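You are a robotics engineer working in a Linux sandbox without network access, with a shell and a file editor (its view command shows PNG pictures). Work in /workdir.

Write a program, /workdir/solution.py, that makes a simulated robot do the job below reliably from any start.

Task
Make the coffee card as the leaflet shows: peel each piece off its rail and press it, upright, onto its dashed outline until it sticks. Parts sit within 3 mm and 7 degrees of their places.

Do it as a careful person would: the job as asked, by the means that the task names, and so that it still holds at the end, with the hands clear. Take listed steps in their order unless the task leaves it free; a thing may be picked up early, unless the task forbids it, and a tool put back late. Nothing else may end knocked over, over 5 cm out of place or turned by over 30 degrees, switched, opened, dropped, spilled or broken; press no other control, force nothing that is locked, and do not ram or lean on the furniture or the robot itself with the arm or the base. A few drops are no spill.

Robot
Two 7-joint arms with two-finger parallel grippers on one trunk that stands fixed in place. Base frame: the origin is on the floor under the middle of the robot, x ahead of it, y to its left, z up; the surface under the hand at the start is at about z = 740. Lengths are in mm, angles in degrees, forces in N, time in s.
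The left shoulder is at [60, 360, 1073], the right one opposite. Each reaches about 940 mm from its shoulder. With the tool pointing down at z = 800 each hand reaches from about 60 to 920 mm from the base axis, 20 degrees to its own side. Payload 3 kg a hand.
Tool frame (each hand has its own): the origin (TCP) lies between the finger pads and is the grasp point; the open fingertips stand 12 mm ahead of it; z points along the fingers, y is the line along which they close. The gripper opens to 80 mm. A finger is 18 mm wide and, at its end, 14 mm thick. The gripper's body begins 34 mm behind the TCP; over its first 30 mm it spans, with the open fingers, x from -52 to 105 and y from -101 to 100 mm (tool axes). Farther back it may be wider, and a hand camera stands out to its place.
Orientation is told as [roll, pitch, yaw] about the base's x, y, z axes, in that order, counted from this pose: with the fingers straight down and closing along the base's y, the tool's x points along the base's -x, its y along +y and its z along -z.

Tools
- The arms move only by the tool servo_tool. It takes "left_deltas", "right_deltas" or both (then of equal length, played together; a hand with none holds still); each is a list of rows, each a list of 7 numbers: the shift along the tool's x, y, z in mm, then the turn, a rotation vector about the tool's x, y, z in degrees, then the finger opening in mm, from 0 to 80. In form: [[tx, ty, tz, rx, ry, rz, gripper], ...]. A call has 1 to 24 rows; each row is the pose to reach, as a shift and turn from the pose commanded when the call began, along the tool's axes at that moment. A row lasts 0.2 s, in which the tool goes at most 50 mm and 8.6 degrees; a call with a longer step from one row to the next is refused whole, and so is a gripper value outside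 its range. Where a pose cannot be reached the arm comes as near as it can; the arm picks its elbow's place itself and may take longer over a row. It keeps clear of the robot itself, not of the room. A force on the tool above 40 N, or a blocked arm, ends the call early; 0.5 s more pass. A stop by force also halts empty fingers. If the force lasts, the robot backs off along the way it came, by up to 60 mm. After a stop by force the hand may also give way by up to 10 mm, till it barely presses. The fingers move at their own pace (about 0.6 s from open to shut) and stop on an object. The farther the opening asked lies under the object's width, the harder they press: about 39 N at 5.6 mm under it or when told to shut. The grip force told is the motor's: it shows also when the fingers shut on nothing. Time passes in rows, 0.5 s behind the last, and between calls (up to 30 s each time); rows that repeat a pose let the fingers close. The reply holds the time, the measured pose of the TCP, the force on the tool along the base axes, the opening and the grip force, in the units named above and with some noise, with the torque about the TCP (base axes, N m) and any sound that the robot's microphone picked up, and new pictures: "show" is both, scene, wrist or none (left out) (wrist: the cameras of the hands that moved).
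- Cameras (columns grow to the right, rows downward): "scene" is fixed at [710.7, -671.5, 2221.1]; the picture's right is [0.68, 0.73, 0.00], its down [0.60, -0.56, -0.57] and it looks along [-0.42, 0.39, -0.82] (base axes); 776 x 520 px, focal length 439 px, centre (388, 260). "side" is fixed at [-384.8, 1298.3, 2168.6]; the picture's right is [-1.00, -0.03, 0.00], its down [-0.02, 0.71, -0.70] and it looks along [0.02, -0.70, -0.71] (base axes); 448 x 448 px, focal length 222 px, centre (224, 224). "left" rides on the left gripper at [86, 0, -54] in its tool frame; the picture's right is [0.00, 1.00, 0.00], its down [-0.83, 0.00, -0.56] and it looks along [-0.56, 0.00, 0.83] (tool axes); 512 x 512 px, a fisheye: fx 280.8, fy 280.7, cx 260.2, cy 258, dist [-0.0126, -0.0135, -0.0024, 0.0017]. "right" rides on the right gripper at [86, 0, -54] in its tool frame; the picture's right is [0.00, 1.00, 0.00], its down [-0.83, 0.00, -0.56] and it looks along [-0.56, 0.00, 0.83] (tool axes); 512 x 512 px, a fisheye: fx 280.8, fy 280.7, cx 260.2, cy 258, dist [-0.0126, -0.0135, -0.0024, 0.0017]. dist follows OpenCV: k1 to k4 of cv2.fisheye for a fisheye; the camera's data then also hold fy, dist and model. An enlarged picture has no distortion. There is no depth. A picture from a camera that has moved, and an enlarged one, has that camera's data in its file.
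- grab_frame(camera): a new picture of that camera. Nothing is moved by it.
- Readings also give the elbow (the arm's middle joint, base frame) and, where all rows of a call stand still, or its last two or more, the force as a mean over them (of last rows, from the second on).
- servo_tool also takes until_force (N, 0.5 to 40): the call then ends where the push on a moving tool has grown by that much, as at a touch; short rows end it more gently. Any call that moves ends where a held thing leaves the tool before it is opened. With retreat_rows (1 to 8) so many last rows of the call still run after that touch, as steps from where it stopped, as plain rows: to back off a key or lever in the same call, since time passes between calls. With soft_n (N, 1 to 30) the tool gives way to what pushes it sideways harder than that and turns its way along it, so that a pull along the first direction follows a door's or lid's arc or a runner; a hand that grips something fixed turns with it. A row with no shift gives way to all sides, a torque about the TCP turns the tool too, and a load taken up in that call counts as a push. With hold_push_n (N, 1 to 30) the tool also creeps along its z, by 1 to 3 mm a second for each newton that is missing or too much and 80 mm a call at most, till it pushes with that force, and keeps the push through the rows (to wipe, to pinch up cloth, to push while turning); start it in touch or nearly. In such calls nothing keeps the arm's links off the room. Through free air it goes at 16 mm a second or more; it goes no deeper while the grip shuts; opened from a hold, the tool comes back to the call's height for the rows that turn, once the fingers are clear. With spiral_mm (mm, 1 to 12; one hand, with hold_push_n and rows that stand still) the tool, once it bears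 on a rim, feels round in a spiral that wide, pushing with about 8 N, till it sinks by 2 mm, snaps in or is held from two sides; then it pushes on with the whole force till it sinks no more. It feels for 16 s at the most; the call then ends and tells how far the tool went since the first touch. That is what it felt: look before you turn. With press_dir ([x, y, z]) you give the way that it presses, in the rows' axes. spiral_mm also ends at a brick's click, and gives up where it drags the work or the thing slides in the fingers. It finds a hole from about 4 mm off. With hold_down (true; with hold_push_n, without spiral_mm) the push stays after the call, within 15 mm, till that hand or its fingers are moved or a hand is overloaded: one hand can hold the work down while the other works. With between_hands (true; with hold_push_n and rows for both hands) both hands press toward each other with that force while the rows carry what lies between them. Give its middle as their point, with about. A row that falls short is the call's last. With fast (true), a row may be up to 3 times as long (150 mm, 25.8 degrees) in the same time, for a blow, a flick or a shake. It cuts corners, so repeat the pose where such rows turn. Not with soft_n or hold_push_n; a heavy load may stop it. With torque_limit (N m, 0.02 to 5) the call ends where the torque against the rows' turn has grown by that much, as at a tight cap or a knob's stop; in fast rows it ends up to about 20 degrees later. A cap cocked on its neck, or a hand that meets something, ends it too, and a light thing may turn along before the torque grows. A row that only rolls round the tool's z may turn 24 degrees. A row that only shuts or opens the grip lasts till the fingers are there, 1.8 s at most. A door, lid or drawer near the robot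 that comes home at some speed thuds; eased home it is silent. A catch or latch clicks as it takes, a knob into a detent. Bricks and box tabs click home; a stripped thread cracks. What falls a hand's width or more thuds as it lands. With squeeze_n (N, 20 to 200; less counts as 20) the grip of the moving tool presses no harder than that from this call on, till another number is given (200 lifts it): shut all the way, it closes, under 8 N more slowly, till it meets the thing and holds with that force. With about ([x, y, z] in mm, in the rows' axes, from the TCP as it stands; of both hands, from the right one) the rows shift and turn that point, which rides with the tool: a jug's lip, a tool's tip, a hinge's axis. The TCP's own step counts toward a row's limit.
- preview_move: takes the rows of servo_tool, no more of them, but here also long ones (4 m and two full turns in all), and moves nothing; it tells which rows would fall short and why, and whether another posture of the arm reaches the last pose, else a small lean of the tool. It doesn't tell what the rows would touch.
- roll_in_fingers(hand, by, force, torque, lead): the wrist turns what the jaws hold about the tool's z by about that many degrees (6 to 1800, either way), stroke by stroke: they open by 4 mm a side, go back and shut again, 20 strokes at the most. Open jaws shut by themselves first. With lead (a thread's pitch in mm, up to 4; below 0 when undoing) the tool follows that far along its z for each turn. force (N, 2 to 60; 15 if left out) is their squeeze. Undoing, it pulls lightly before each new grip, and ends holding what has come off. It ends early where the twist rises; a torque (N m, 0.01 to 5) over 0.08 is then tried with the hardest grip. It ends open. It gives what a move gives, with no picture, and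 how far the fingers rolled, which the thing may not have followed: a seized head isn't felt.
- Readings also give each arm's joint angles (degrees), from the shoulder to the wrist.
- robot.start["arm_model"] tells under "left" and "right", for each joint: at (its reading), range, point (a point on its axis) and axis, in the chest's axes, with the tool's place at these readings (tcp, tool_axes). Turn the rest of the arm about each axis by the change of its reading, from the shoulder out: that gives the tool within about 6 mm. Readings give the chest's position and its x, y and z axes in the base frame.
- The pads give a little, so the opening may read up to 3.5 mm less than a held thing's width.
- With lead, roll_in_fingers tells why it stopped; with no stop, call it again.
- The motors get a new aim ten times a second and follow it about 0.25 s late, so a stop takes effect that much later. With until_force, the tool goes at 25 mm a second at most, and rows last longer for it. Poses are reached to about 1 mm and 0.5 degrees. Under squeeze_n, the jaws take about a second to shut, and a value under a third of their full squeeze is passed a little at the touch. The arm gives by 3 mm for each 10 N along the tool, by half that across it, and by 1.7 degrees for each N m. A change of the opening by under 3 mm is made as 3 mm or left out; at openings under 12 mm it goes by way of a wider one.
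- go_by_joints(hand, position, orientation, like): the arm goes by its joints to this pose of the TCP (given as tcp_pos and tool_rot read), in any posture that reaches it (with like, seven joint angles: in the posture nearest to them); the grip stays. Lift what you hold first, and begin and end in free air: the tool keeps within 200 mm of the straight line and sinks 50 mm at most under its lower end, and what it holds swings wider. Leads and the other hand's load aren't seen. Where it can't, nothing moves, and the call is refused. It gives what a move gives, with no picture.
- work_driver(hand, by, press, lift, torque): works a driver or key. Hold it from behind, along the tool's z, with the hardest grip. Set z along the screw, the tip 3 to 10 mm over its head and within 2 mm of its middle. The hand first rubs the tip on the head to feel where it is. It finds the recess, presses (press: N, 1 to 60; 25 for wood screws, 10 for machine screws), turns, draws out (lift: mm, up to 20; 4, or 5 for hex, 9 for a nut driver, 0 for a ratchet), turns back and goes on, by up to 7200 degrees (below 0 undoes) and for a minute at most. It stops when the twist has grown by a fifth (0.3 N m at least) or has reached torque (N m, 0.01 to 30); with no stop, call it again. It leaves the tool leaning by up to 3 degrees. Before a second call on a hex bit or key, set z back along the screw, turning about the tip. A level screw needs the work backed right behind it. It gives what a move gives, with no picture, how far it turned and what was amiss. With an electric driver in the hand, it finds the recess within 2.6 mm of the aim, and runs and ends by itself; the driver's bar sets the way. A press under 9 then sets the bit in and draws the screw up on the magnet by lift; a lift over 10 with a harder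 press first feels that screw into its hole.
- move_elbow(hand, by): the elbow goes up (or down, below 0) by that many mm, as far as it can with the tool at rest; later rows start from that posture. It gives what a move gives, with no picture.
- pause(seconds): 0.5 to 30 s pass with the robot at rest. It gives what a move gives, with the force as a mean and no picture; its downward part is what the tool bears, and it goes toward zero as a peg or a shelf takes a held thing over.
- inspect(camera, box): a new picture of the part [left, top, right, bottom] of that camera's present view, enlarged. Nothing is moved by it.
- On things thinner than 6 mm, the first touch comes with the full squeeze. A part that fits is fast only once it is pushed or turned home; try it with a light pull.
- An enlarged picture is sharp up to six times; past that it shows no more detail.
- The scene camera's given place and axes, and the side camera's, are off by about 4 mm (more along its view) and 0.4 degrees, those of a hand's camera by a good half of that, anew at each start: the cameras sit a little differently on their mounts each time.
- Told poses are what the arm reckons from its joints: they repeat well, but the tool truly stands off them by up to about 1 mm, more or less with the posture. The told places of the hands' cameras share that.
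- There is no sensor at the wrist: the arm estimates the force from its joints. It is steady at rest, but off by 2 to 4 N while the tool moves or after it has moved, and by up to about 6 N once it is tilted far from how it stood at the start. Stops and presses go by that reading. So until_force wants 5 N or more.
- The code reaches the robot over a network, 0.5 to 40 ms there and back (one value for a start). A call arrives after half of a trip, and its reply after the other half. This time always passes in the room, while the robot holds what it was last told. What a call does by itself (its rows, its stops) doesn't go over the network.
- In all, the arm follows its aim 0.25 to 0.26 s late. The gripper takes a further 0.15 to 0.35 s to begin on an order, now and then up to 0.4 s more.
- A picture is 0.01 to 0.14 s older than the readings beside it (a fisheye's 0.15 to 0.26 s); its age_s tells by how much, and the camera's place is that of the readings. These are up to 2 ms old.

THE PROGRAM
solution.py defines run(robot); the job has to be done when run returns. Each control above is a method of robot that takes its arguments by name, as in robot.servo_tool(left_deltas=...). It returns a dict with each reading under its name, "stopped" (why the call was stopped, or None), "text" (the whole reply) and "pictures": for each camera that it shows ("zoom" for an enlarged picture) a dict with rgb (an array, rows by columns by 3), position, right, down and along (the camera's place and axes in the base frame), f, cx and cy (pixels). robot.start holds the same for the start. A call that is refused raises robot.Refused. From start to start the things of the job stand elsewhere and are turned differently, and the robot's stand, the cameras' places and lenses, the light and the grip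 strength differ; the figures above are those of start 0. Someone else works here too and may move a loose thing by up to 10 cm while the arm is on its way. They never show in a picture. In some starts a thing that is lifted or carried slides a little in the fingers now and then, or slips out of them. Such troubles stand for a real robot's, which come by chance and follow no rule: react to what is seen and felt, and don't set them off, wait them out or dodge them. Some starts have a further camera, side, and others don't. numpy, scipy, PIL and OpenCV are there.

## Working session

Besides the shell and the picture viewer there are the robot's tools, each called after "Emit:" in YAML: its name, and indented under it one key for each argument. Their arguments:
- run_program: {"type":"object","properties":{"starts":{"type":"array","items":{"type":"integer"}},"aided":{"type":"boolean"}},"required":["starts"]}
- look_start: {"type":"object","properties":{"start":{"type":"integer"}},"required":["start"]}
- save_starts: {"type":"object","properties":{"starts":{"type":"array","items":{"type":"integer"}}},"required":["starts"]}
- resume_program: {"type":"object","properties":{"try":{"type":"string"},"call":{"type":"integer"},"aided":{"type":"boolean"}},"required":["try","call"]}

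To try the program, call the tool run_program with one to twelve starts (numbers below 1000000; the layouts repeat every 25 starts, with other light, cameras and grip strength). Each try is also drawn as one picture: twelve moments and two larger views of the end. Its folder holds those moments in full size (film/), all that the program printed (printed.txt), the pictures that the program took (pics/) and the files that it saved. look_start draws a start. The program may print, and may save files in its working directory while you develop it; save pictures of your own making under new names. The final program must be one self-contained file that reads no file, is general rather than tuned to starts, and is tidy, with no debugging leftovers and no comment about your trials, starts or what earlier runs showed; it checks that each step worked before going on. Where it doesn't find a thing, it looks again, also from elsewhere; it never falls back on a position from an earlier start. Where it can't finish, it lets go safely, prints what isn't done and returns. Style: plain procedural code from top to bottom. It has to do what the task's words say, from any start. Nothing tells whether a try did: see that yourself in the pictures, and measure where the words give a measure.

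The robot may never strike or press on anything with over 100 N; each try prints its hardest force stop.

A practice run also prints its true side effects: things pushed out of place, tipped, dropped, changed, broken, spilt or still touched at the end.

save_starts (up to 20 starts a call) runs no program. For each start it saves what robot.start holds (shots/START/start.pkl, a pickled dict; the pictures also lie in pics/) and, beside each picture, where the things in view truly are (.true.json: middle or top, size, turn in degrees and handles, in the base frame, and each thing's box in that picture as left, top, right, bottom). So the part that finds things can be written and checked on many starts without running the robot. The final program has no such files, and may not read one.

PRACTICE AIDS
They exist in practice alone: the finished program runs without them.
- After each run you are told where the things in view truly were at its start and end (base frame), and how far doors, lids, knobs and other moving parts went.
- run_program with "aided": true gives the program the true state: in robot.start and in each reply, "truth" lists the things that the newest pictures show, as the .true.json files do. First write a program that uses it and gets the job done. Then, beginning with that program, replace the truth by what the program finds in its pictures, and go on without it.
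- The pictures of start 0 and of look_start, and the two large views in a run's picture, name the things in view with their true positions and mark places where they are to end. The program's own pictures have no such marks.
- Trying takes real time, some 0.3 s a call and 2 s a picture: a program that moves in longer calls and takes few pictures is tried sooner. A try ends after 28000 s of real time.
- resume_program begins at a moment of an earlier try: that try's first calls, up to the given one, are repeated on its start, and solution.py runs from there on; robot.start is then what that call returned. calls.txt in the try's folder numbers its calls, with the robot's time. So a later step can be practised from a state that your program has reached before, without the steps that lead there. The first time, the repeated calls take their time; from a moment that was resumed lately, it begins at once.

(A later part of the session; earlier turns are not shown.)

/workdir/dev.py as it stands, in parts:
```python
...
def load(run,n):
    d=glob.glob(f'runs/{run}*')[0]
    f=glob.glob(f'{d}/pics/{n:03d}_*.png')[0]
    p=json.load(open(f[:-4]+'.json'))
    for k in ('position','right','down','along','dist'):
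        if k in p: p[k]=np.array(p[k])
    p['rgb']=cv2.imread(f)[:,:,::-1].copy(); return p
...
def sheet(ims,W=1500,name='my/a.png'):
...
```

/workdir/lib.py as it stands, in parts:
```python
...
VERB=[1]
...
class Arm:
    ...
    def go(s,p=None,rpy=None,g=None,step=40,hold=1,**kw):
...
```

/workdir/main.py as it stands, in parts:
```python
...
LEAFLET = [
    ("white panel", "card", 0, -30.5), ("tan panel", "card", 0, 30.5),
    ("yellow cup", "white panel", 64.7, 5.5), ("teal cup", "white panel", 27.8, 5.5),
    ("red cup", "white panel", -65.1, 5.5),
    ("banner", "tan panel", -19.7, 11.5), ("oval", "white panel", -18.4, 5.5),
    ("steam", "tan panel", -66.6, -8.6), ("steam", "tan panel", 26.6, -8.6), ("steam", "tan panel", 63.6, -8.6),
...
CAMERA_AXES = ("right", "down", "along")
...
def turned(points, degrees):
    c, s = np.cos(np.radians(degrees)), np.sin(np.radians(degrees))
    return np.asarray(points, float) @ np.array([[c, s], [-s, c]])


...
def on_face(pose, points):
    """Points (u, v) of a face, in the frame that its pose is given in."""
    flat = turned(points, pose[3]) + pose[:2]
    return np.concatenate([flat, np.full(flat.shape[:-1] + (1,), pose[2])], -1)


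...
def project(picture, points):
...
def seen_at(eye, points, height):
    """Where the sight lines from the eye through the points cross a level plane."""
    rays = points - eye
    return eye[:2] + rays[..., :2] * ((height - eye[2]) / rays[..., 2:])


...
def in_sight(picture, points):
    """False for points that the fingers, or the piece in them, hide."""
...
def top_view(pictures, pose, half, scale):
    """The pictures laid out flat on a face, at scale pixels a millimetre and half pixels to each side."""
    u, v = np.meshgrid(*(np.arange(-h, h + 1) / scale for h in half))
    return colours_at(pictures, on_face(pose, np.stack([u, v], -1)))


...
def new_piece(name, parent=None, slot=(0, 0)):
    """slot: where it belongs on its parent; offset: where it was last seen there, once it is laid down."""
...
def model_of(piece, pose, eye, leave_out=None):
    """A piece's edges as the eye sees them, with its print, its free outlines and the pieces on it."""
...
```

```bash
cd /workdir; ls runs/015*/ | head -20; f=$(find runs/015* -name log.txt); grep -v '  >' $f | grep -v ' match ' | cut -c1-210 | head -150
```

```text
calls.txt
film
film.png
log.txt
p001.pkl
p002.pkl
p003.pkl
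p004.pkl
p005.pkl
p006.pkl
p007.pkl
p008.pkl
p009.pkl
p010.pkl
p011.pkl
p012.pkl
p013.pkl
p014.pkl
p015.pkl
p016.pkl
   0.0   calibrate ...
   0.0   calibrate => True [3.32, 0.93, 0.26]
   0.0   calibrate ...
   0.0   calibrate => True [0.32, 1.03, -0.2]
   0.0   survey ...
   5.7          r 8 [459.28, -480.18, 1001.0, -0.0] rot [0.1, 0.1] F [-0.4, -0.2, -0.5] gap 80.0 0.0  
   7.9          l 8 [627.4, 14.72, 1060.9, -0.0] rot [0.1, 0.0] F [0.0, 1.1, 0.2] gap 80.0 0.1  
   7.9     find card pic 7 [(0.84, [680.7, 60.2, 752.0, -89.6])]
   7.9     find white panel pic 7 [(0.87, [583.9, 285.2, 761.0, -89.6]), (0.53, [678.9, 285.5, 761.0, -89.6]), (0.46, [679.0, 276.9, 761.0, -89.6])]
   7.9     find tan panel pic 7 [(0.89, [679.0, 285.5, 761.0, -89.6]), (0.58, [679.0, 275.5, 761.0, -89.6]), (0.55, [678.9, 295.9, 761.0, -89.6]), (0.47, [679.1, 264.4, 761.0, -89.6]), (0.46, [583.9, 284.8, 761
   7.9     find yellow cup pic 7 [(0.66, [596.1, -110.2, 762.0, -89.6])]
   7.9     find teal cup pic 7 [(0.66, [596.7, -220.5, 762.0, -89.6])]
   7.9     find red cup pic 7 [(0.65, [596.4, -165.3, 762.0, -89.6])]
   7.9     find banner pic 7 [(0.84, [769.7, 241.5, 762.0, -89.6]), (0.84, [769.7, 241.5, 762.0, -89.6]), (0.63, [769.6, 231.2, 762.0, -89.9]), (0.59, [769.4, 258.6, 762.0, -89.3]), (0.5, [768.9, 278.2, 762.0, 
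   7.9     find oval pic 7 [(0.7, [769.0, 331.7, 762.0, -90.1])]
   7.9     find steam pic 7 [(0.73, [681.9, -221.1, 762.0, -89.9]), (0.72, [681.6, -165.9, 762.0, -89.8]), (0.71, [681.3, -110.7, 762.0, -90.0])]
   7.9     find heart pic 7 [(0.7, [762.4, -219.6, 762.0, -89.3]), (0.68, [761.7, -109.4, 762.0, -88.4]), (0.67, [762.0, -164.6, 762.0, -89.0]), (0.48, [681.4, -239.2, 762.0, -47.5])]
   7.9   survey => True S [678.48, 58.47, 751.0, -89.59] {'white panel': 1, 'tan panel': 1, 'yellow cup': 1, 'teal cup': 1, 'red cup': 1, 'banner': 1, 'oval': 1, 'steam': 3, 'heart': 3}
   7.9   choose ...
   7.9   choose => 
white panel l/0/0
   7.9   pick_up ...
  29.7          l 13 [584.0, 284.52, 783.4, -89.6] rot [0.0, 0.1] F [0.9, 0.8, 0.2] gap 65.9 0.0  
  29.7     find white panel pic 8 []
  29.7     find white panel pic 8 []
  29.7   pick_up => None mat 751.0 PICKFAIL
  31.8          l 2 [584.0, 284.72, 783.8, -89.5] rot [0.0, 0.1] F [0.6, 0.6, 0.4] gap 61.9 0.0  
  32.7          l 2 [584.0, 284.72, 783.8, -89.5] rot [0.0, 0.1] F [0.6, 0.7, 0.4] gap 61.9 0.2  
  32.7   survey ...
  36.0          l 13 [658.32, 59.74, 1062.1, 0.2] rot [-0.3, -0.1] F [-1.2, 0.6, -0.7] gap 61.9 0.1  
  36.0     find card pic 15 [(0.86, [680.4, 60.3, 752.0, -89.7])]
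  36.0     find white panel pic 15 [(0.86, [584.0, 285.4, 761.0, -89.6])]
  36.0     find tan panel pic 15 [(0.87, [679.2, 285.7, 761.0, -89.7]), (0.5, [679.2, 275.6, 761.0, -89.7]), (0.47, [679.1, 296.1, 761.0, -89.7])]
  36.0     find yellow cup pic 15 [(0.66, [596.3, -110.3, 762.0, -89.5])]
  36.0     find teal cup pic 15 [(0.65, [596.9, -220.6, 762.0, -89.7])]
  36.0     find red cup pic 15 [(0.65, [596.5, -165.5, 762.0, -89.5])]
  36.0     find banner pic 15 [(0.84, [769.8, 241.4, 762.0, -90.0]), (0.65, [769.8, 231.3, 762.0, -90.0]), (0.64, [769.8, 249.5, 762.0, -90.0]), (0.58, [769.6, 261.3, 762.0, -89.4]), (0.52, [769.2, 278.0, 762.0
  36.0     find oval pic 15 [(0.69, [769.2, 331.6, 762.0, -90.2]), (0.45, [596.9, -101.4, 762.0, -76.2])]
  36.0     find steam pic 15 [(0.72, [682.0, -221.3, 762.0, -89.7]), (0.72, [681.7, -166.1, 762.0, -89.7]), (0.71, [681.4, -111.0, 762.0, -89.9])]
  36.0     find heart pic 15 [(0.67, [762.7, -219.8, 762.0, -90.1]), (0.67, [762.1, -109.5, 762.0, -88.2]), (0.67, [762.4, -164.6, 762.0, -89.1])]
  36.0   survey => True S [680.33, 60.08, 751.0, -90.0] {'white panel': 1, 'tan panel': 1, 'yellow cup': 1, 'teal cup': 1, 'red cup': 1, 'banner': 1, 'oval': 1, 'steam': 3, 'heart': 3}
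  36.0   choose ...
  36.0   choose => 
white panel l/0/0
  36.0   pick_up ...
  57.9          l 13 [584.5, 285.6, 784.0, -89.8] rot [0.0, 0.0] F [-0.1, 1.2, 0.6] gap 65.9 0.0  
  57.9     find white panel pic 16 [(0.49, [585.1, 282.6, 761.0, -89.5])]
  57.9     find white panel pic 16 []
  60.3          l 3 [584.3, 282.8, 764.3, -89.7] rot [0.0, 0.0] F [-0.2, -0.1, 1.0] gap 61.9 0.0  
  61.0          l 1 [585.7, 283.0, 764.1, -89.2] rot [0.0, 0.0] F [-0.4, -0.2, 2.3] gap 61.9 0.0  
  61.8          l 1 [585.0, 282.3, 764.0, -89.7] rot [0.0, 0.0] F [-0.5, 0.8, 2.3] gap 61.9 0.1  
  65.3          l 16 [585.8, 282.2, 751.0, -89.7] rot [0.0, 0.0] F [0.7, -0.6, -0.2] gap 61.9 0.0 stopped in row 15 (left hand): the force on the tool changed by as much as was asked; the  
  66.2          l 1 [584.7, 282.8, 758.1, -89.2] rot [0.0, 0.0] F [0.4, 0.1, 0.3] gap 61.9 0.1  
  67.0          l 1 [585.1, 282.4, 758.2, -89.7] rot [0.0, 0.0] F [0.6, -0.3, 1.2] gap 61.9 0.1  
  68.3          l 2 [585.2, 282.4, 758.3, -89.7] rot [0.0, 0.0] F [0.7, -0.3, 1.0] gap 58.0 0.1  
  69.5          l 2 [585.2, 282.4, 758.3, -89.7] rot [0.0, 0.0] F [0.5, -0.4, 1.1] gap 55.1 17.9  
  70.8          l 4 [585.0, 282.5, 763.5, -89.7] rot [0.0, 0.0] F [1.3, 0.0, 0.6] gap 55.1 17.9  
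  71.9          l 3 [585.1, 282.2, 783.8, -89.7] rot [0.0, 0.0] F [-0.3, 1.1, 0.1] gap 55.1 17.4  
  71.9   pick_up => [-0.18, -0.06, 2.7, 0.2] mat 751.0 
  71.9   lay_down ...
  74.7          l 11 [650.1, 60.4, 776.5, -89.8] rot [0.0, 0.0] F [0.4, 0.1, 0.9] gap 55.1 17.8  
  74.7     find white panel pic 17 []
  74.7     find card pic 17 [(0.82, [680.7, 59.4, 752.0, -89.7])]
  76.7          l 2 [650.4, 58.3, 761.2, -89.8] rot [0.0, 0.0] F [-1.0, 1.2, -0.5] gap 55.1 17.9  
  77.5          l 1 [649.7, 59.4, 755.3, -89.7] rot [0.0, 0.0] F [-0.4, 0.3, 1.0] gap 55.1 17.7  
  78.2          l 1 [650.7, 58.7, 755.2, -90.3] rot [0.0, 0.0] F [-1.0, 0.4, 0.6] gap 55.1 17.6  
  79.0          l 1 [649.9, 59.3, 755.3, -89.7] rot [0.0, 0.0] F [-0.5, 1.1, 1.0] gap 55.1 18.2  
  80.3          l 4 [650.6, 58.8, 752.4, -89.8] rot [0.0, 0.0] F [-0.4, 1.8, 0.6] gap 55.1 17.5  
  81.7          l 2 [650.6, 58.8, 752.3, -89.8] rot [0.0, 0.0] F [-0.4, 1.8, 0.8] gap 62.1 0.0  
  83.2          l 5 [650.7, 58.8, 783.9, -89.7] rot [0.0, 0.0] F [0.3, 1.0, -0.6] gap 62.1 0.0  
  83.2   lay_down => True 
  83.2   check_place ...
  83.2     find card pic 18 [(0.75, [679.9, 59.4, 752.0, -89.8])]
  83.2     find white panel pic 18 [(0.72, [650.3, 60.4, 754.0, -89.7])]
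  83.2   check_place => [650.26, 60.45, 754.0, -89.71] -1.1,0.8,0.1
  83.2   press ...
  85.8          l 2 [650.7, 58.8, 783.8, -89.8] rot [0.0, 0.0] F [0.3, 1.0, -0.7] gap 0.0 29.9  
  86.7          l 2 [649.8, 60.8, 761.4, -89.8] rot [0.0, 0.0] F [0.1, 1.4, 0.7] gap 0.0 30.2  
  87.8          l 3 [650.5, 60.0, 758.5, -89.8] rot [0.0, 0.0] F [-0.3, 1.2, -0.4] gap 0.0 30.3  
  89.9          l 9 [651.2, 60.4, 753.8, -89.8] rot [0.0, 0.0] F [-0.9, 0.2, 0.3] gap 0.0 30.1 stopped in row 8 (left hand): the force on the tool changed by as much as was asked; the c 
  92.2          l 9 [650.72, 59.98, 753.7, -89.7] rot [0.1, -0.1] F [-1.2, 0.0, 7.4] gap 0.0 30.1  
  94.2          l 7 [650.72, 60.0, 753.7, -89.7] rot [0.1, 0.0] F [-3.1, 1.0, 11.7] gap 0.0 30.4  
  95.5          l 4 [649.4, 61.2, 761.4, -89.7] rot [0.0, 0.0] F [-1.3, 0.3, -0.3] gap 0.0 30.2  
  96.7          l 3 [649.9, 115.28, 762.3, -89.8] rot [0.0, -0.1] F [0.0, -0.8, 0.5] gap 0.0 30.4  
  97.8          l 3 [650.0, 115.1, 757.9, -89.8] rot [0.0, 0.0] F [0.0, 0.7, 0.5] gap 0.0 30.7  
  99.7          l 9 [650.0, 115.4, 754.0, -89.8] rot [0.0, 0.0] F [-2.0, 0.7, 0.5] gap 0.0 30.4 stopped in row 7 (left hand): the force on the tool changed by as much as was asked; the c 
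 102.0          l 9 [650.06, 115.44, 753.9, -89.3] rot [-0.2, 0.2] F [-2.5, 1.0, 7.1] gap 0.0 30.4  
 103.9          l 7 [650.1, 115.42, 753.9, -89.4] rot [0.0, 0.1] F [-4.5, 1.9, 11.5] gap 0.0 30.5  
 105.3          l 4 [648.86, 116.64, 761.3, -89.3] rot [-0.2, 0.2] F [1.2, -0.2, 0.2] gap 0.0 30.3  
 107.0          l 6 [650.54, 4.78, 762.7, -89.7] rot [0.2, -0.1] F [-0.1, -0.2, 0.4] gap 0.0 30.0  
 108.1          l 3 [650.24, 5.58, 758.2, -89.7] rot [0.2, -0.1] F [0.0, 0.3, 0.7] gap 0.0 29.8  
 109.9          l 9 [650.54, 5.18, 753.7, -89.7] rot [0.2, -0.1] F [-0.6, -0.1, 0.4] gap 0.0 30.7 stopped in row 6 (left hand): the force on the tool changed by as much as was asked; the c 
 112.3          l 9 [650.54, 5.16, 753.6, -89.8] rot [-0.3, -0.2] F [-1.5, -0.1, 6.3] gap 0.0 30.8  
 114.2          l 7 [650.54, 5.2, 753.6, -89.7] rot [0.2, 0.0] F [-3.1, 1.6, 10.6] gap 0.0 29.9  
 116.2          l 7 [650.57, 5.18, 753.5, -89.7] rot [0.3, -0.1] F [-2.2, 1.0, 13.8] gap 0.0 30.2  
 117.5          l 4 [648.51, 5.94, 759.8, -89.8] rot [-0.4, 0.2] F [0.6, 0.3, 0.9] gap 0.0 29.8  
 117.5   press => True P
 119.2          l 6 [650.43, 60.54, 778.1, -89.9] rot [-0.3, 0.2] F [0.3, 1.3, 0.3] gap 65.7 0.1  
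 119.2   check_place ...
 119.2     find card pic 19 [(0.73, [679.6, 59.7, 752.0, -89.8])]
 119.2     find white panel pic 19 [(0.66, [649.9, 60.7, 754.0, -89.7])]
 119.2   check_place => [649.93, 60.65, 754.0, -89.73] -1.1,0.8,0.1
 119.2   choose ...
 119.2   choose => 
tan panel l/0/0
 119.2   pick_up ...
 122.4          l 7 [679.24, 285.86, 783.5, -89.9] rot [0.2, -0.2] F [-0.5, 0.3, 0.0] gap 65.7 0.0  
 122.4     find tan panel pic 20 [(0.51, [679.9, 281.8, 761.0, -89.8])]
 122.4     find tan panel pic 20 []
 124.9          l 3 [679.86, 281.74, 764.6, -89.4] rot [-0.2, 0.2] F [-1.2, -0.8, 0.7] gap 61.8 0.1  
 125.6          l 1 [679.84, 281.88, 763.9, -89.9] rot [0.2, -0.1] F [-1.0, -0.6, 0.2] gap 61.8 0.1  
 129.1          l 16 [680.72, 281.48, 751.0, -89.9] rot [0.1, -0.1] F [-0.9, 1.1, -0.5] gap 61.8 0.2 stopped in row 15 (left hand): the force on the tool changed by as much as was asked; the  
 129.9          l 1 [679.88, 282.32, 758.8, -89.9] rot [-0.1, 0.1] F [-0.3, 0.1, 0.9] gap 61.8 0.2  
 130.6          l 1 [679.08, 281.52, 757.2, -89.9] rot [-0.1, 0.1] F [-0.6, 0.5, 1.9] gap 61.8 0.1  
 131.4          l 1 [680.68, 281.72, 758.7, -89.9] rot [-0.1, 0.1] F [-0.5, -0.6, 0.6] gap 61.8 0.1  
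 132.1          l 1 [679.47, 281.44, 758.9, -89.4] rot [0.3, -0.3] F [-0.3, -0.5, 1.1] gap 61.8 0.1  
 133.5          l 2 [679.47, 281.44, 759.0, -89.4] rot [0.3, -0.3] F [-0.4, -0.5, 1.3] gap 57.8 0.1  
 134.5          l 2 [679.57, 281.44, 759.0, -89.4] rot [0.3, -0.3] F [-0.3, -0.3, 0.8] gap 55.1 17.5  
 135.8          l 4 [679.48, 281.82, 763.5, -89.4] rot [-0.1, 0.1] F [0.5, 0.2, -0.6] gap 55.1 17.4  
 136.9          l 3 [678.88, 282.22, 784.4, -89.4] rot [-0.1, 0.1] F [-0.4, 0.1, 0.8] gap 55.1 17.8  
 136.9   pick_up => [-0.34, 0.35, 2.0, -0.42] mat 751.0 
 136.9   lay_down ...
 139.5          l 10 [710.12, 59.86, 776.9, -89.8] rot [0.1, -0.2] F [-0.6, -1.2, -0.3] gap 55.1 17.9  
 139.5     find tan panel pic 21 []
 139.5     find card pic 21 [(0.72, [678.1, 59.2, 752.0, -89.8])]
 141.7          l 3 [708.14, 58.66, 761.4, -89.3] rot [0.2, -0.2] F [1.3, -0.5, -0.2] gap 55.1 17.4  
 142.5          l 1 [708.46, 58.42, 755.7, -89.3] rot [-0.2, 0.1] F [0.1, 0.2, 1.1] gap 55.1 16.9  
 143.2          l 1 [708.56, 60.02, 755.3, -89.3] rot [-0.2, 0.1] F [-0.4, -0.2, 1.6] gap 55.1 17.4  
 144.0          l 1 [708.26, 57.92, 755.3, -89.3] rot [-0.2, 0.1] F [-0.9, -0.4, 1.4] gap 55.1 17.5  
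 144.7          l 1 [708.14, 59.06, 755.3, -89.8] rot [0.2, -0.2] F [-1.0, 0.4, 0.1] gap 55.1 17.1  
 146.0          l 4 [708.1, 58.76, 753.6, -89.3] rot [0.0, -0.2] F [-1.9, 0.6, 4.2] gap 55.1 17.6  
 147.6          l 2 [708.02, 58.76, 753.7, -89.3] rot [0.1, -0.2] F [-0.6, -0.3, 1.0] gap 62.1 0.1  
 149.1          l 5 [707.94, 58.91, 782.5, -89.3] rot [0.2, 0.5] F [0.6, 1.6, 0.5] gap 62.1 0.1  
 149.1   lay_down => True 
 149.1   check_place ...
 149.1     find card pic 22 [(0.72, [679.0, 59.3, 752.0, -89.7])]
 149.1     find tan panel pic 22 [(0.67, [707.9, 60.8, 754.0, -89.5])]
 149.1   check_place => [707.86, 60.77, 754.0, -89.49] -1.3,-1.6,0.2
 149.1   choose ...
 149.1   choose => 
tan panel l/0/0
 149.1   pick_up ...
 151.1          l 2 [708.16, 60.74, 783.4, -89.3] rot [-0.2, 0.2] F [-0.2, 1.1, 0.8] gap 66.1 0.0  
 151.1     find tan panel pic 23 []
 151.1     find tan panel pic 23 [(0.72, [708.1, 61.5, 755.0, -89.5])]
 153.7          l 4 [708.34, 61.36, 758.4, -89.8] rot [0.2, -0.2] F [0.1, 0.6, 1.1] gap 62.1 0.2  
 155.7          l 12 [708.3, 61.16, 753.7, -89.8] rot [0.0, -0.2] F [0.2, 0.7, 1.8] gap 62.1 0.0 stopped in row 8 (left hand): the force on the tool changed by as much as was asked; the c 
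 156.5          l 1 [707.6, 61.98, 753.9, -89.3] rot [0.0, -0.1] F [-0.1, 0.2, 1.2] gap 62.1 0.1  
 157.2          l 1 [707.7, 61.98, 753.9, -89.3] rot [0.0, -0.1] F [0.0, 0.3, 1.2] gap 62.1 0.1  
 158.3          l 2 [707.7, 61.98, 753.9, -89.3] rot [0.0, -0.1] F [0.1, 0.2, 1.4] gap 58.1 0.0  
```

```bash
cd /workdir; cat > rp.py <<'EOF'
import glob,pickle,json,cv2,numpy as np
from main import *
from dev import sheet
np.set_printoptions(suppress=True,precision=2,linewidth=170)
def rdir(run): return sorted(glob.glob(f'runs/{run}*'))[0]
_c={}
def pic(run,n):
    d=rdir(run); p=pickle.load(open(f'{d}/p{n:03d}.pkl','rb'))
    if d not in _c: _c[d]=[(f,json.load(open(f))) for f in sorted(glob.glob(d+'/pics/*.json')) if 'true' not in f and '/000_' not in f]
    c=[f for f,j in _c[d] if abs(j['cx']-p['cx'])+abs(j['cy']-p['cy'])+abs(j['f']-p['f'])<.01 and np.abs(np.array(j['along'])-p['along']).max()<1e-5 and abs(j['age_s']-p['age_s'])<1e-6 and np.linalg.norm(np.array(j['position'])-p['position'])<12]
    p['rgb']=cv2.imread(c[0][:-5]+'.png')[:,:,::-1].copy(); return p
def pieces():
    card=new_piece('card'); ps=[]
    for name,onto,u,v in LEAFLET: ps.append(new_piece(name,next(p for p in [card,*ps] if p.name==onto),(u,v)))
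    return card,ps
def overlay(p,piece,pose,half,s,leave_out=None):
    pose=np.array(pose,float); v,sh=top_view([p],pose,(int(half[0]*s),int(half[1]*s)),s); v=v.clip(0,255).astype('uint8')
    m=model_of(piece,pose,p['position'],leave_out)
    P=on_face(pose,m[:,:2])+m[:,:3]*[0,0,1]; q=turned(seen_at(p['position'],P,pose[2])-pose[:2],-pose[3])*s+[int(half[0]*s),int(half[1]*s)]
    for a,k in list(zip(q,m[:,5]))[::2]: cv2.circle(v,(int(round(a[0])),int(round(a[1]))),0,(0,255,255) if k==0 else (255,0,255),-1)
    return np.ascontiguousarray(v[::-1])
EOF
cat > t14.py <<'EOF'
from rp import *
card,ps=pieces()
a=pic('015',16); b=pic('015',17); c=pic('015',21)
sheet([a['rgb'][::-1,::-1],b['rgb'][::-1,::-1],c['rgb'][::-1,::-1],overlay(a,ps[0],[585.1,282.6,761,-89.5],(95,40),6),overlay(c,card,[678.1,59.2,752,-89.8],(100,72),5)],W=1560)
print(a['position'],a['f'],a['cx'],a['cy'])
EOF
python3 t14.py
```

```text
[582.68 367.37 851.16] 282.3 255.1 312.4
```

View /workdir/my/a.png

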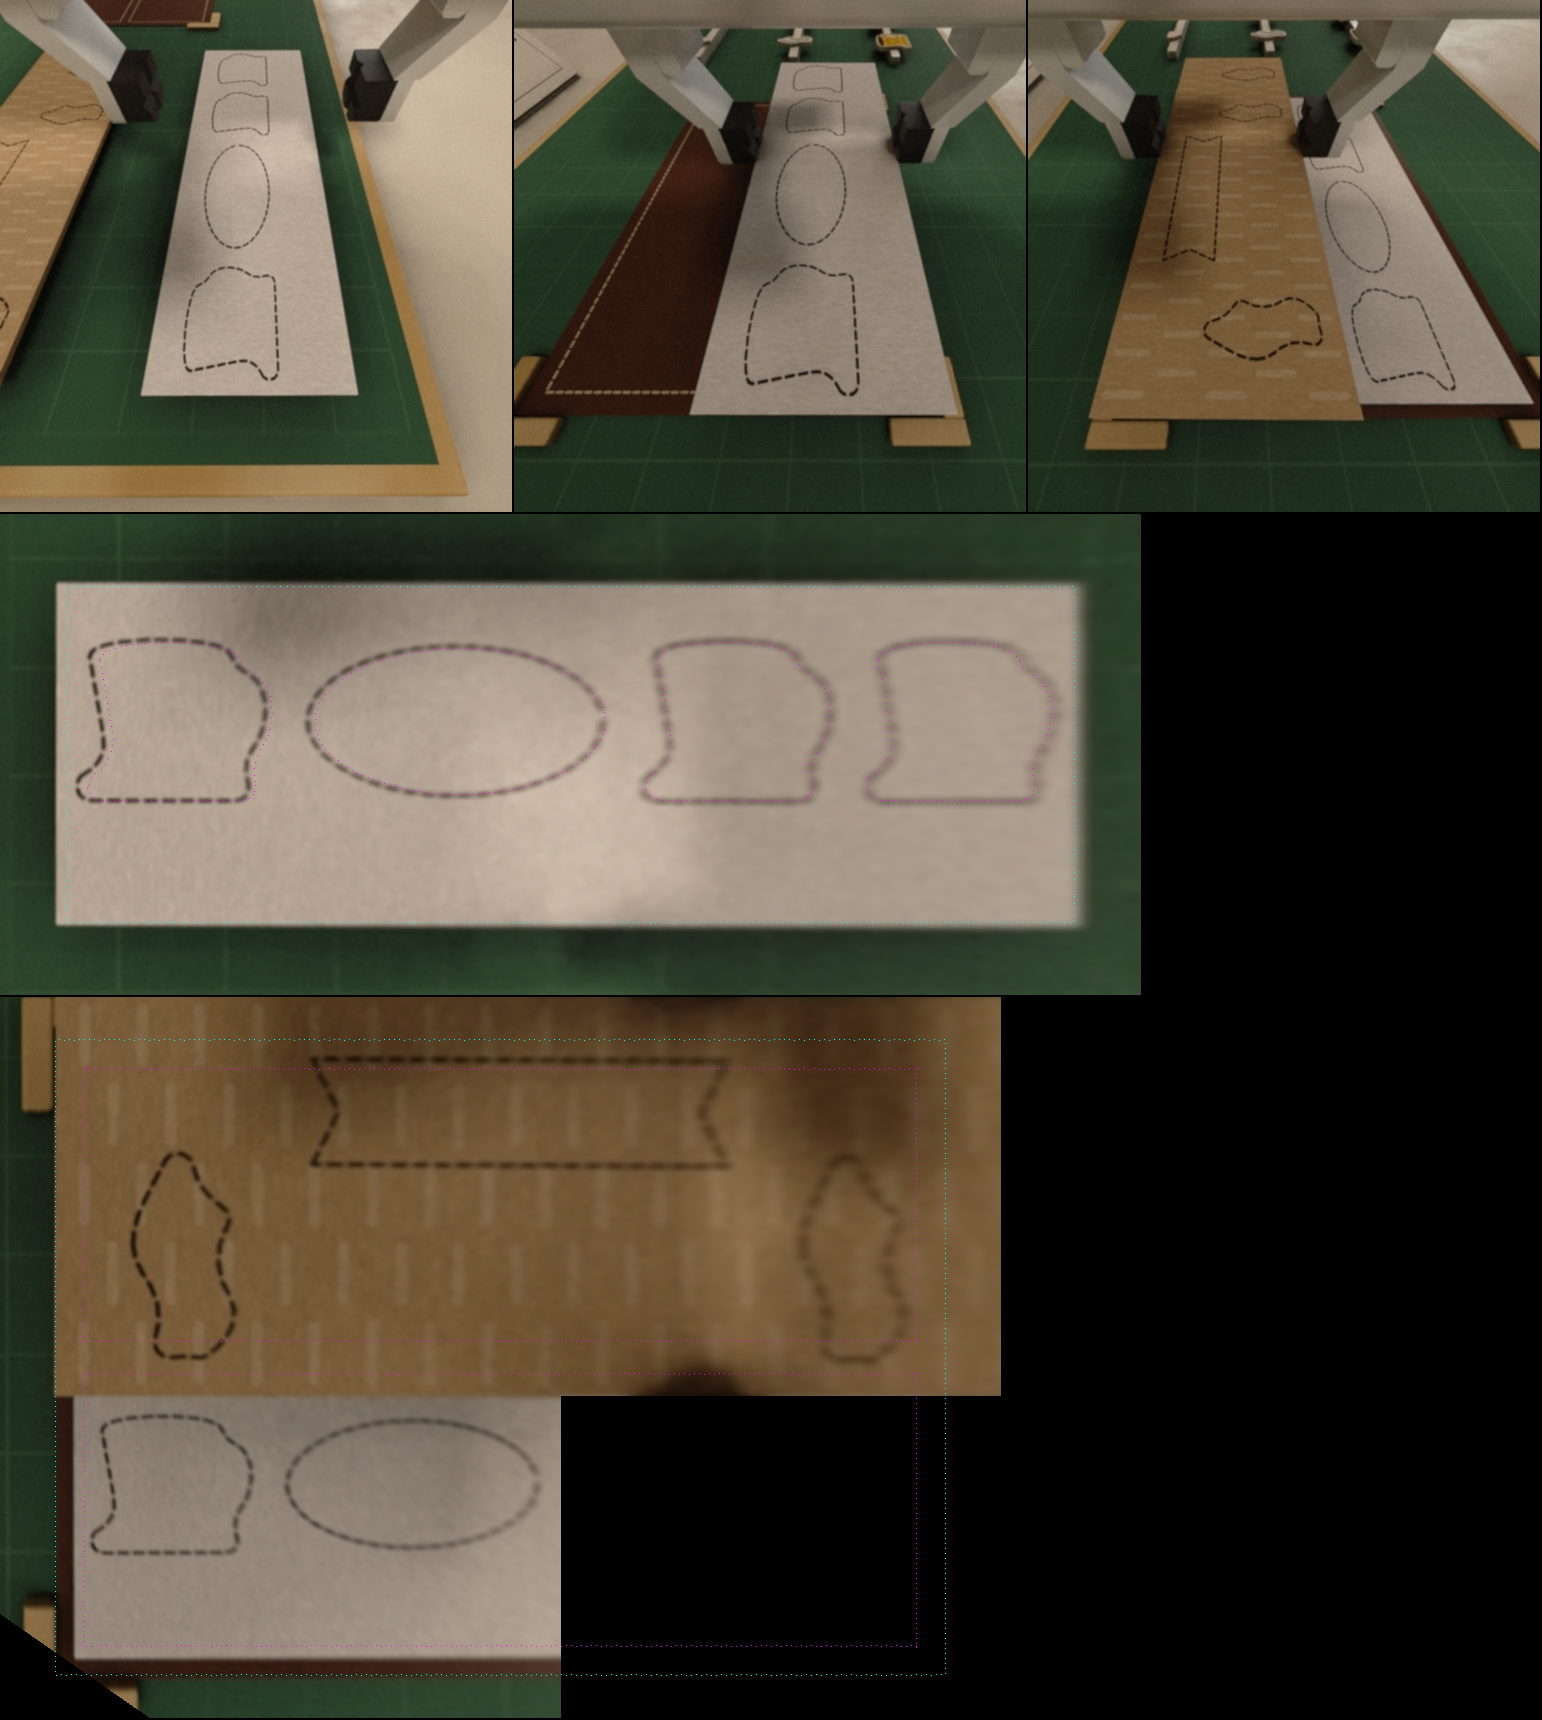

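```bash
cd /workdir; cat > t15.py <<'EOF'
from rp import *
import main
from scipy.optimize import least_squares
card,ps=pieces()
def corr(p,piece,pose,dashes_only=True):
    """sub-pixel points on dark lines, in the picture"""
    pose=np.array(pose,float); m=model_of(piece,pose,p['position']); 
    if dashes_only: m=m[m[:,5]!=0]
    return m
def fit6(p,piece,pose,focal=False):
    m=corr(p,piece,pose); pose=np.array(pose,float)
    g=cv2.GaussianBlur(np.log(p['rgb'].astype('float32')+50).sum(2),(0,0),1.0)
    P=on_face(pose,m[:,:2]); N=np.c_[turned(m[:,3:5],pose[3]),np.zeros(len(m))]
    def cam(x):
        R=Rotation.from_rotvec(np.radians(x[3:6])).as_matrix()
        q=dict(p,position=p['position']+x[:3],**{k:R@p[k] for k in CAMERA_AXES})
        if focal: q['f']=p['f']*(1+x[6]/100); 
        return q
    x=np.zeros(7)
    for rng in (2.5,1.2,0.8):
        t=np.linspace(-rng,rng,41); q=cam(x)
        uv=project(q,P[:,None]+N[:,None]*t[None,:,None]); v=map_coordinates(g,[uv[...,1],uv[...,0]],order=1)*m[:,5:6]
        k=v.argmin(1); depth=np.median(v,1)-v.min(1); ok=(k>1)&(k<39)&(depth>np.percentile(depth,25))&in_sight(p,P)
        U=uv[np.arange(len(k)),k]; d=uv[:,-1]-uv[:,0]; T=project(q,P+np.cross(N,[0,0,1])*.5)-project(q,P); n=np.c_[-T[:,1],T[:,0]]; n/=np.linalg.norm(n,axis=1)[:,None]
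        r=least_squares(lambda x:np.r_[((project(cam(x),P[ok])-U[ok])*n[ok]).sum(1),x[6]*1e-3],x,loss='soft_l1',f_scale=.3); x=r.x
    return x,np.median(np.abs(r.fun))
if __name__=='__main__':
  for n,pc,pose in ((8,ps[0],[585,283.5,761,-90]),(16,ps[0],[585.1,283.5,761,-89.7]),(20,ps[1],[679.9,283,761,-89.8]),(17,ps[0],[650.1,60.6,779.2,-89.7]),(21,ps[1],[710.4,60.2,778.9,-90.2]),(18,ps[0],[650.3,60.4,754,-89.7]),(22,ps[1],[707.9,60.8,754,-89.5])):
    p=pic('015',n); print(n,p['position'],*fit6(p,pc,pose),fit6(p,pc,pose,True)[0])
EOF
python3 t15.py
```

```text
8 [581.69 366.67 851.05] [ 0.96 -0.94 -2.   -0.13  0.25 -0.32  0.  ] 0.2140750778470963 [ 0.73 -0.4  -1.7  -0.28  0.1  -0.32  0.7 ]
16 [582.68 367.37 851.16] [ 0.68 -0.71 -1.54 -0.11  0.31 -0.11  0.  ] 0.20384732897387822 [ 0.41 -0.08 -1.15 -0.28  0.14 -0.11  0.85]
20 [677.27 368.27 850.37] [ 0.04 -0.18 -1.22 -0.13 -0.12 -0.1   0.  ] 0.2674999511189228 [ 0.08  0.62 -0.58 -0.31 -0.1  -0.1   1.12]
17 [648.38 142.47 843.76] [ 0.27 -1.76 -1.23 -0.07  0.27  0.01  0.  ] 0.23064230068114822 [-0.01 -0.97 -0.79 -0.39  0.01  0.01  1.39]
21 [707.88 142.07 843.87] [ 0.59 -1.63 -1.41 -0.19 -0.26 -0.13  0.  ] 0.3224876960004832 [ 0.65 -0.62 -0.6  -0.54 -0.21 -0.14  1.86]
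18 [648.59 140.67 851.06] [ 0.43 -0.12 -0.91 -0.1   0.21  0.    0.  ] 0.22801614626258632 [ 0.12  0.83 -0.34 -0.33  0.02  0.01  1.17]
22 [704.91 140.16 850.23] [-0.11  0.14 -0.65 -0.14 -0.05  0.05  0.  ] 0.2941832208646301 [ 0.01  1.2   0.2  -0.37  0.01  0.04  1.41]
```

```bash
cd /workdir; cat > body.py <<'EOF'
def run(robot):
    VERB[0]=0
    A=Arm(robot,'left'); Rr=Arm(robot,'right'); Rr.go([450,-500,950],[0,0,0])
    rng=np.random.default_rng(0); res={}
    def rows(A,pts):
        r=[[*map(float,A.R.T@(np.array(p[:3])-A.p)),0.,0.,float(p[3]) if len(p)>3 else 0.,A.g] for p in pts]
        A.r=robot.servo_tool(left_deltas=r); A.p=np.array(pts[-1][:3],float)
    def err(P,yaw): return np.r_[np.array(A.r['left_tcp_pos'])-P,A.r['left_tool_rot'][2]-yaw]
    for it in range(10):
        P=np.array([rng.uniform(620,760),rng.uniform(-20,200),830.]); yaw=[-90,0][it%2]
        for name in 'ABCDEF':
            A.go(P+[rng.uniform(-40,40),rng.uniform(-60,60),25],[0,0,yaw+rng.uniform(-5,5)],hold=0)
            A.go(P+[rng.uniform(-2,2),rng.uniform(-2,2),25],[0,0,yaw])
            if name=='A': rows(A,[P+[0,0,z] for z in (17,9,4,2,1,0)])
            if name=='B': rows(A,[P+[z*.7,z*.7,z] for z in (17,9,4,2,1,0)])
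            if name=='C': rows(A,[P+[0,0,14]]+[P+[r*np.cos(k*1.6),r*np.sin(k*1.6),r*1.5] for k,r in enumerate(np.linspace(4,0,12))])
            if name=='D': rows(A,[P+[0,0,14],P+[6,8,8],P+[6,8,8],P,P])
            if name=='E': rows(A,[P+[0,0,14]]+[P+[r*(-1)**k,r*(-1)**k,r] for k,r in enumerate(np.linspace(4,0,10))])
            if name=='F':
                rows(A,[P+[0,0,z] for z in (17,9,4,2,1,0)]); seq=[]
                for j in range(5):
                    e=err(P,yaw)[:3]; seq.append(round(float(np.hypot(*e[:2])),1))
                    rows(A,[A.p-0.5*e])
                res.setdefault('seq',[]).append(seq)
            res.setdefault(name,[]).append(err(P,yaw))
    for k in 'ABCDEF':
        e=np.array(res[k]); print(k,'mean',e.mean(0).round(2),'std',e.std(0).round(2),'lat',np.hypot(e[:,0],e[:,1]).round(1).tolist())
    print(res['seq'])
EOF
cat lib.py body.py > solution.py
```

```text
(no output)
```

Emit:
run_program:
  starts: [0]

```text
start 0: the program ran to its end; ended at 304 s after 231 calls; force stops 0; side effects: none; picture: runs/016_start0/film.png
truly, at the start (base frame, mm): tan ribbed panel middle [680.0, 285.0, 760.0], turned -90.0 degrees; white lower panel middle [585.0, 285.0, 760.0], turned -90.0 degrees; red cup cutout middle [595.0, -165.0, 761.0], turned -90.0 degrees; steam cutout middle [680.0, -166.0, 761.0], turned -90.0 degrees; teal cup cutout middle [595.0, -220.0, 761.0], turned -90.0 degrees; steam cutout middle [680.0, -221.0, 761.0], turned -90.0 degrees; yellow cup cutout middle [595.0, -110.0, 761.0], turned -90.0 degrees; steam cutout middle [680.0, -111.0, 761.0], turned -90.0 degrees; oval coffee label middle [770.0, 330.0, 761.0], turned -90.0 degrees; pink greeting banner middle [770.0, 240.0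, 761.0], turned -90.0 degrees; large brown card middle [680.0, 60.0, 751.0], turned -90.0 degrees; green project board middle [680.0, 60.0, 749.0], turned -90.0 degrees
truly, at the end (base frame, mm): tan ribbed panel middle [680.0, 285.0, 760.0], turned -90.0 degrees; white lower panel middle [585.0, 285.0, 760.0], turned -90.0 degrees; red cup cutout middle [595.0, -165.0, 761.0], turned -90.0 degrees; steam cutout middle [680.0, -166.0, 761.0], turned -90.0 degrees; teal cup cutout middle [595.0, -220.0, 761.0], turned -90.0 degrees; steam cutout middle [680.0, -221.0, 761.0], turned -90.0 degrees; yellow cup cutout middle [595.0, -110.0, 761.0], turned -90.0 degrees; steam cutout middle [680.0, -111.0, 761.0], turned -90.0 degrees; oval coffee label middle [770.0, 330.0, 761.0], turned -90.0 degrees; pink greeting banner middle [770.0, 240.0, 761.0], turned -90.0 degrees; large brown card middle [680.0, 60.0, 751.0], turned -90.0 degrees; green project board middle [680.0, 60.0, 749.0], turned -90.0 degrees; coffee card leaflet middle [971.0, 118.0, 873.0], turned -91.0 degrees; stamped yellow t-shirt middle [532.0, -880.0, 742.0], its own corners (two of the hem, then the upper outer ends) [[300.0, -713.0, 742.0], [300.0, -1046.0, 742.0], [646.0, -1132.0, 743.0], [646.0, -627.0, 743.0]], the middle of its top edge [734.0, -880.0, 742.0], 100% lying open
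A mean [-0.37 -0.14  0.29 -0.04] std [0.2  0.28 0.27 0.16] lat [0.3, 1.0, 0.1, 0.3, 0.4, 0.4, 0.5, 0.3, 0.8, 0.5]
B mean [-0.45 -0.15  0.36 -0.01] std [0.34 0.26 0.35 0.14] lat [1.0, 1.0, 0.4, 0.4, 0.3, 0.3, 0.7, 0.2, 0.7, 0.7]
C mean [-0.63 -0.23  0.46 -0.03] std [0.2  0.25 0.26 0.13] lat [0.9, 1.1, 0.6, 0.5, 0.8, 0.8, 0.5, 0.4, 0.6, 0.9]
D mean [-0.35 -0.16  0.3  -0.07] std [0.18 0.19 0.41 0.12] lat [0.6, 0.5, 0.7, 0.2, 0.4, 0.4, 0.4, 0.7, 0.4, 0.1]
E mean [-0.33  0.03  0.11 -0.09] std [0.27 0.17 0.4  0.13] lat [0.4, 0.5, 0.4, 0.1, 0.2, 0.5, 0.2, 0.8, 0.7, 0.2]
F mean [-0.3   0.01 -0.12 -0.06] std [0.23 0.28 0.33 0.1 ] lat [0.5, 0.4, 0.4, 0.4, 0.6, 0.6, 0.2, 0.1, 0.3, 0.8]
[[0.4, 0.5, 0.5, 0.6, 0.5], [0.3, 0.4, 0.4, 0.4, 1.3], [0.5, 0.6, 0.4, 0.3, 0.4], [0.2, 0.2, 0.2, 0.9, 0.1], [0.3, 0.3, 0.3, 0.2, 0.8], [0.5, 0.5, 0.7, 0.6, 0.7], [0.5, 0.5, 0.5, 0.1, 0.2], [0.1, 0.0, 0.0, 0.0, 0.0], [0.5, 0.6, 0.6, 0.4, 0.3], [0.6, 0.5, 0.5, 0.5, 0.7]]
```

```bash
cd /workdir; grep -rhoa "the force on the tool changed by.\{0,260\}" runs/0*/printed.txt runs/0*/calls.txt | sort | uniq -c | sort -rn | head -5; grep -v '  >' runs/015*/log.txt | grep -v ' match ' | cut -c1-170 | sed -n 150,200p
```

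```text
      3 the force on the tool changed by as much as was asked; the commanded pose now lies on the row's line, as far along as the tool got
      1 the force on the tool changed by as much as was asked; the commanded pose now lies on the row's line, as far along as the tool got t 5.8
      1 the force on the tool changed by as much as was asked; the commanded pose now lies on the row's line, as far along as the tool got t 29.2
      1 the force on the tool changed by as much as was asked; the commanded pose now lies on the row's line, as far along as the tool got t 23.4
 158.3          l 2 [707.7, 61.98, 753.9, -89.3] rot [0.0, -0.1] F [0.1, 0.2, 1.4] gap 58.1 0.0  
 159.5          l 2 [707.7, 61.98, 753.9, -89.3] rot [0.0, -0.1] F [0.0, 0.1, 1.4] gap 54.1 0.2  
 159.5   pick_up => None mat 751.0 PICKFAIL
 160.8          l 2 [707.7, 61.98, 753.9, -89.3] rot [0.0, -0.1] F [0.1, 0.0, 1.4] gap 62.1 0.1  
 162.4          l 5 [707.9, 62.36, 784.1, -89.3] rot [0.0, -0.2] F [0.0, 1.1, 1.1] gap 62.1 0.0  
 162.4   survey ...
 165.5          l 13 [660.06, 58.47, 1061.6, -0.1] rot [0.3, 0.2] F [-0.2, 0.5, 0.6] gap 62.1 0.1  
 165.5     find card pic 30 [(0.71, [680.4, 60.9, 752.0, -89.8])]
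 165.5     find tan panel pic 30 [(0.56, [707.2, 63.4, 761.0, -89.6]), (0.46, [649.1, 63.1, 761.0, -89.7])]
 165.5     find yellow cup pic 30 [(0.66, [596.0, -110.4, 762.0, -89.6])]
 165.5     find teal cup pic 30 [(0.66, [596.7, -220.7, 762.0, -89.7])]
 165.5     find red cup pic 30 [(0.64, [596.4, -165.5, 762.0, -89.7])]
 165.5     find banner pic 30 [(0.83, [769.4, 241.5, 762.0, -90.0]), (0.65, [769.4, 231.6, 762.0, -90.0]), (0.65, [769.4, 251.4, 762.0, -90.0]), (0.62, [769.4, 261.7, 762
 165.5     find oval pic 30 [(0.7, [768.7, 331.6, 762.0, -89.9]), (0.49, [677.7, 232.6, 762.0, -97.4]), (0.47, [677.1, 334.5, 762.0, -97.1])]
 165.5     find steam pic 30 [(0.72, [681.9, -221.3, 762.0, -89.5]), (0.72, [681.5, -166.1, 762.0, -89.7]), (0.72, [681.1, -110.8, 762.0, -89.7])]
 165.5     find heart pic 30 [(0.68, [761.7, -109.4, 762.0, -88.7]), (0.67, [762.1, -164.6, 762.0, -88.0]), (0.66, [762.4, -219.7, 762.0, -90.3])]
 165.5   survey => True S [679.42, 60.06, 751.0, -90.0] {'white panel': 0, 'tan panel': 1, 'yellow cup': 1, 'teal cup': 1, 'red cup': 1, 'banner': 1, 'oval': 1, 'steam': 
 165.5   choose ...
 165.5   choose => 
tan panel l/0/0
 165.5   pick_up ...
 184.1          l 13 [708.32, 64.12, 783.5, -89.8] rot [0.1, 0.1] F [-1.2, 0.5, 0.9] gap 66.1 0.0  
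 184.1     find tan panel pic 31 []
 184.1     find tan panel pic 31 [(0.67, [708.6, 61.3, 755.0, -89.3])]
 186.7          l 4 [708.4, 60.62, 757.9, -89.2] rot [0.0, 0.1] F [-0.2, 0.4, -0.2] gap 62.1 0.0  
 187.4          l 1 [709.2, 61.72, 757.9, -89.1] rot [0.0, 0.1] F [0.0, 0.4, 0.1] gap 62.1 0.2  
 188.3          l 1 [708.19, 61.06, 758.3, -89.6] rot [0.4, -0.2] F [0.2, 0.8, -0.3] gap 62.1 0.0  
 190.1          l 12 [708.51, 61.06, 753.7, -89.6] rot [-0.4, -0.2] F [-1.0, -0.2, 2.0] gap 62.1 0.1 stopped in row 6 (left hand): the force on the tool changed by as muc
 190.8          l 1 [708.48, 62.34, 753.8, -89.1] rot [-0.1, 0.2] F [0.5, -0.5, 0.6] gap 62.1 0.0  
 192.2          l 2 [708.47, 62.56, 754.0, -89.1] rot [0.3, -0.2] F [0.6, 0.7, 1.9] gap 58.1 0.0  
 193.3          l 2 [708.44, 62.56, 754.0, -89.1] rot [0.2, -0.2] F [0.2, 0.0, 1.5] gap 54.1 0.0  
 193.3   pick_up => None mat 751.0 PICKFAIL
 194.7          l 2 [708.44, 62.56, 754.0, -89.1] rot [0.2, -0.2] F [0.3, 0.3, 1.3] gap 62.1 0.0  
 196.2          l 5 [707.88, 61.62, 783.9, -89.1] rot [-0.1, 0.1] F [-1.3, 0.9, 0.2] gap 62.1 0.0  
 196.2   survey ...
 199.3          l 13 [658.27, 59.82, 1061.0, -0.2] rot [0.1, -0.3] F [-0.6, 0.3, 0.6] gap 62.1 0.0  
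 199.3     find card pic 38 [(0.66, [679.5, 61.3, 752.0, -89.6])]
 199.3     find tan panel pic 38 [(0.59, [704.4, 63.9, 761.0, -89.7]), (0.46, [704.3, 74.0, 761.0, -89.8]), (0.46, [648.0, 63.4, 761.0, -89.6])]
 199.3     find yellow cup pic 38 [(0.65, [596.1, -110.5, 762.0, -89.6])]
 199.3     find teal cup pic 38 [(0.65, [596.7, -220.7, 762.0, -89.5])]
 199.3     find red cup pic 38 [(0.65, [596.4, -165.6, 762.0, -89.6])]
 199.3     find banner pic 38 [(0.84, [769.0, 241.3, 762.0, -90.0]), (0.84, [769.0, 241.3, 762.0, -90.0]), (0.64, [769.0, 231.5, 762.0, -90.0]), (0.6, [769.0, 260.6, 762.
 199.3     find oval pic 38 [(0.7, [768.5, 331.5, 762.0, -89.8]), (0.49, [677.3, 231.9, 762.0, -96.4]), (0.48, [676.5, 334.3, 762.0, -97.5]), (0.46, [677.1, 251.8, 762.0,
 199.3     find steam pic 38 [(0.72, [681.5, -166.1, 762.0, -89.7]), (0.72, [681.9, -221.3, 762.0, -89.6]), (0.7, [681.4, -110.7, 762.0, -89.0])]
 199.3     find heart pic 38 [(0.67, [761.7, -109.5, 762.0, -88.4]), (0.66, [762.5, -219.7, 762.0, -89.7]), (0.65, [762.1, -164.6, 762.0, -89.2])]
 199.3   survey => True S [680.02, 58.46, 751.0, -90.0] {'white panel': 0, 'tan panel': 1, 'yellow cup': 1, 'teal cup': 1, 'red cup': 1, 'banner': 1, 'oval': 1, 'steam': 
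 199.3   choose ...
 199.3   choose => 
tan panel l/0/0
 199.3   pick_up ...
 217.7          l 13 [704.03, 64.54, 783.4, -89.6] rot [-0.3, 0.2] F [0.3, 0.2, 1.5] gap 66.1 0.1  
```

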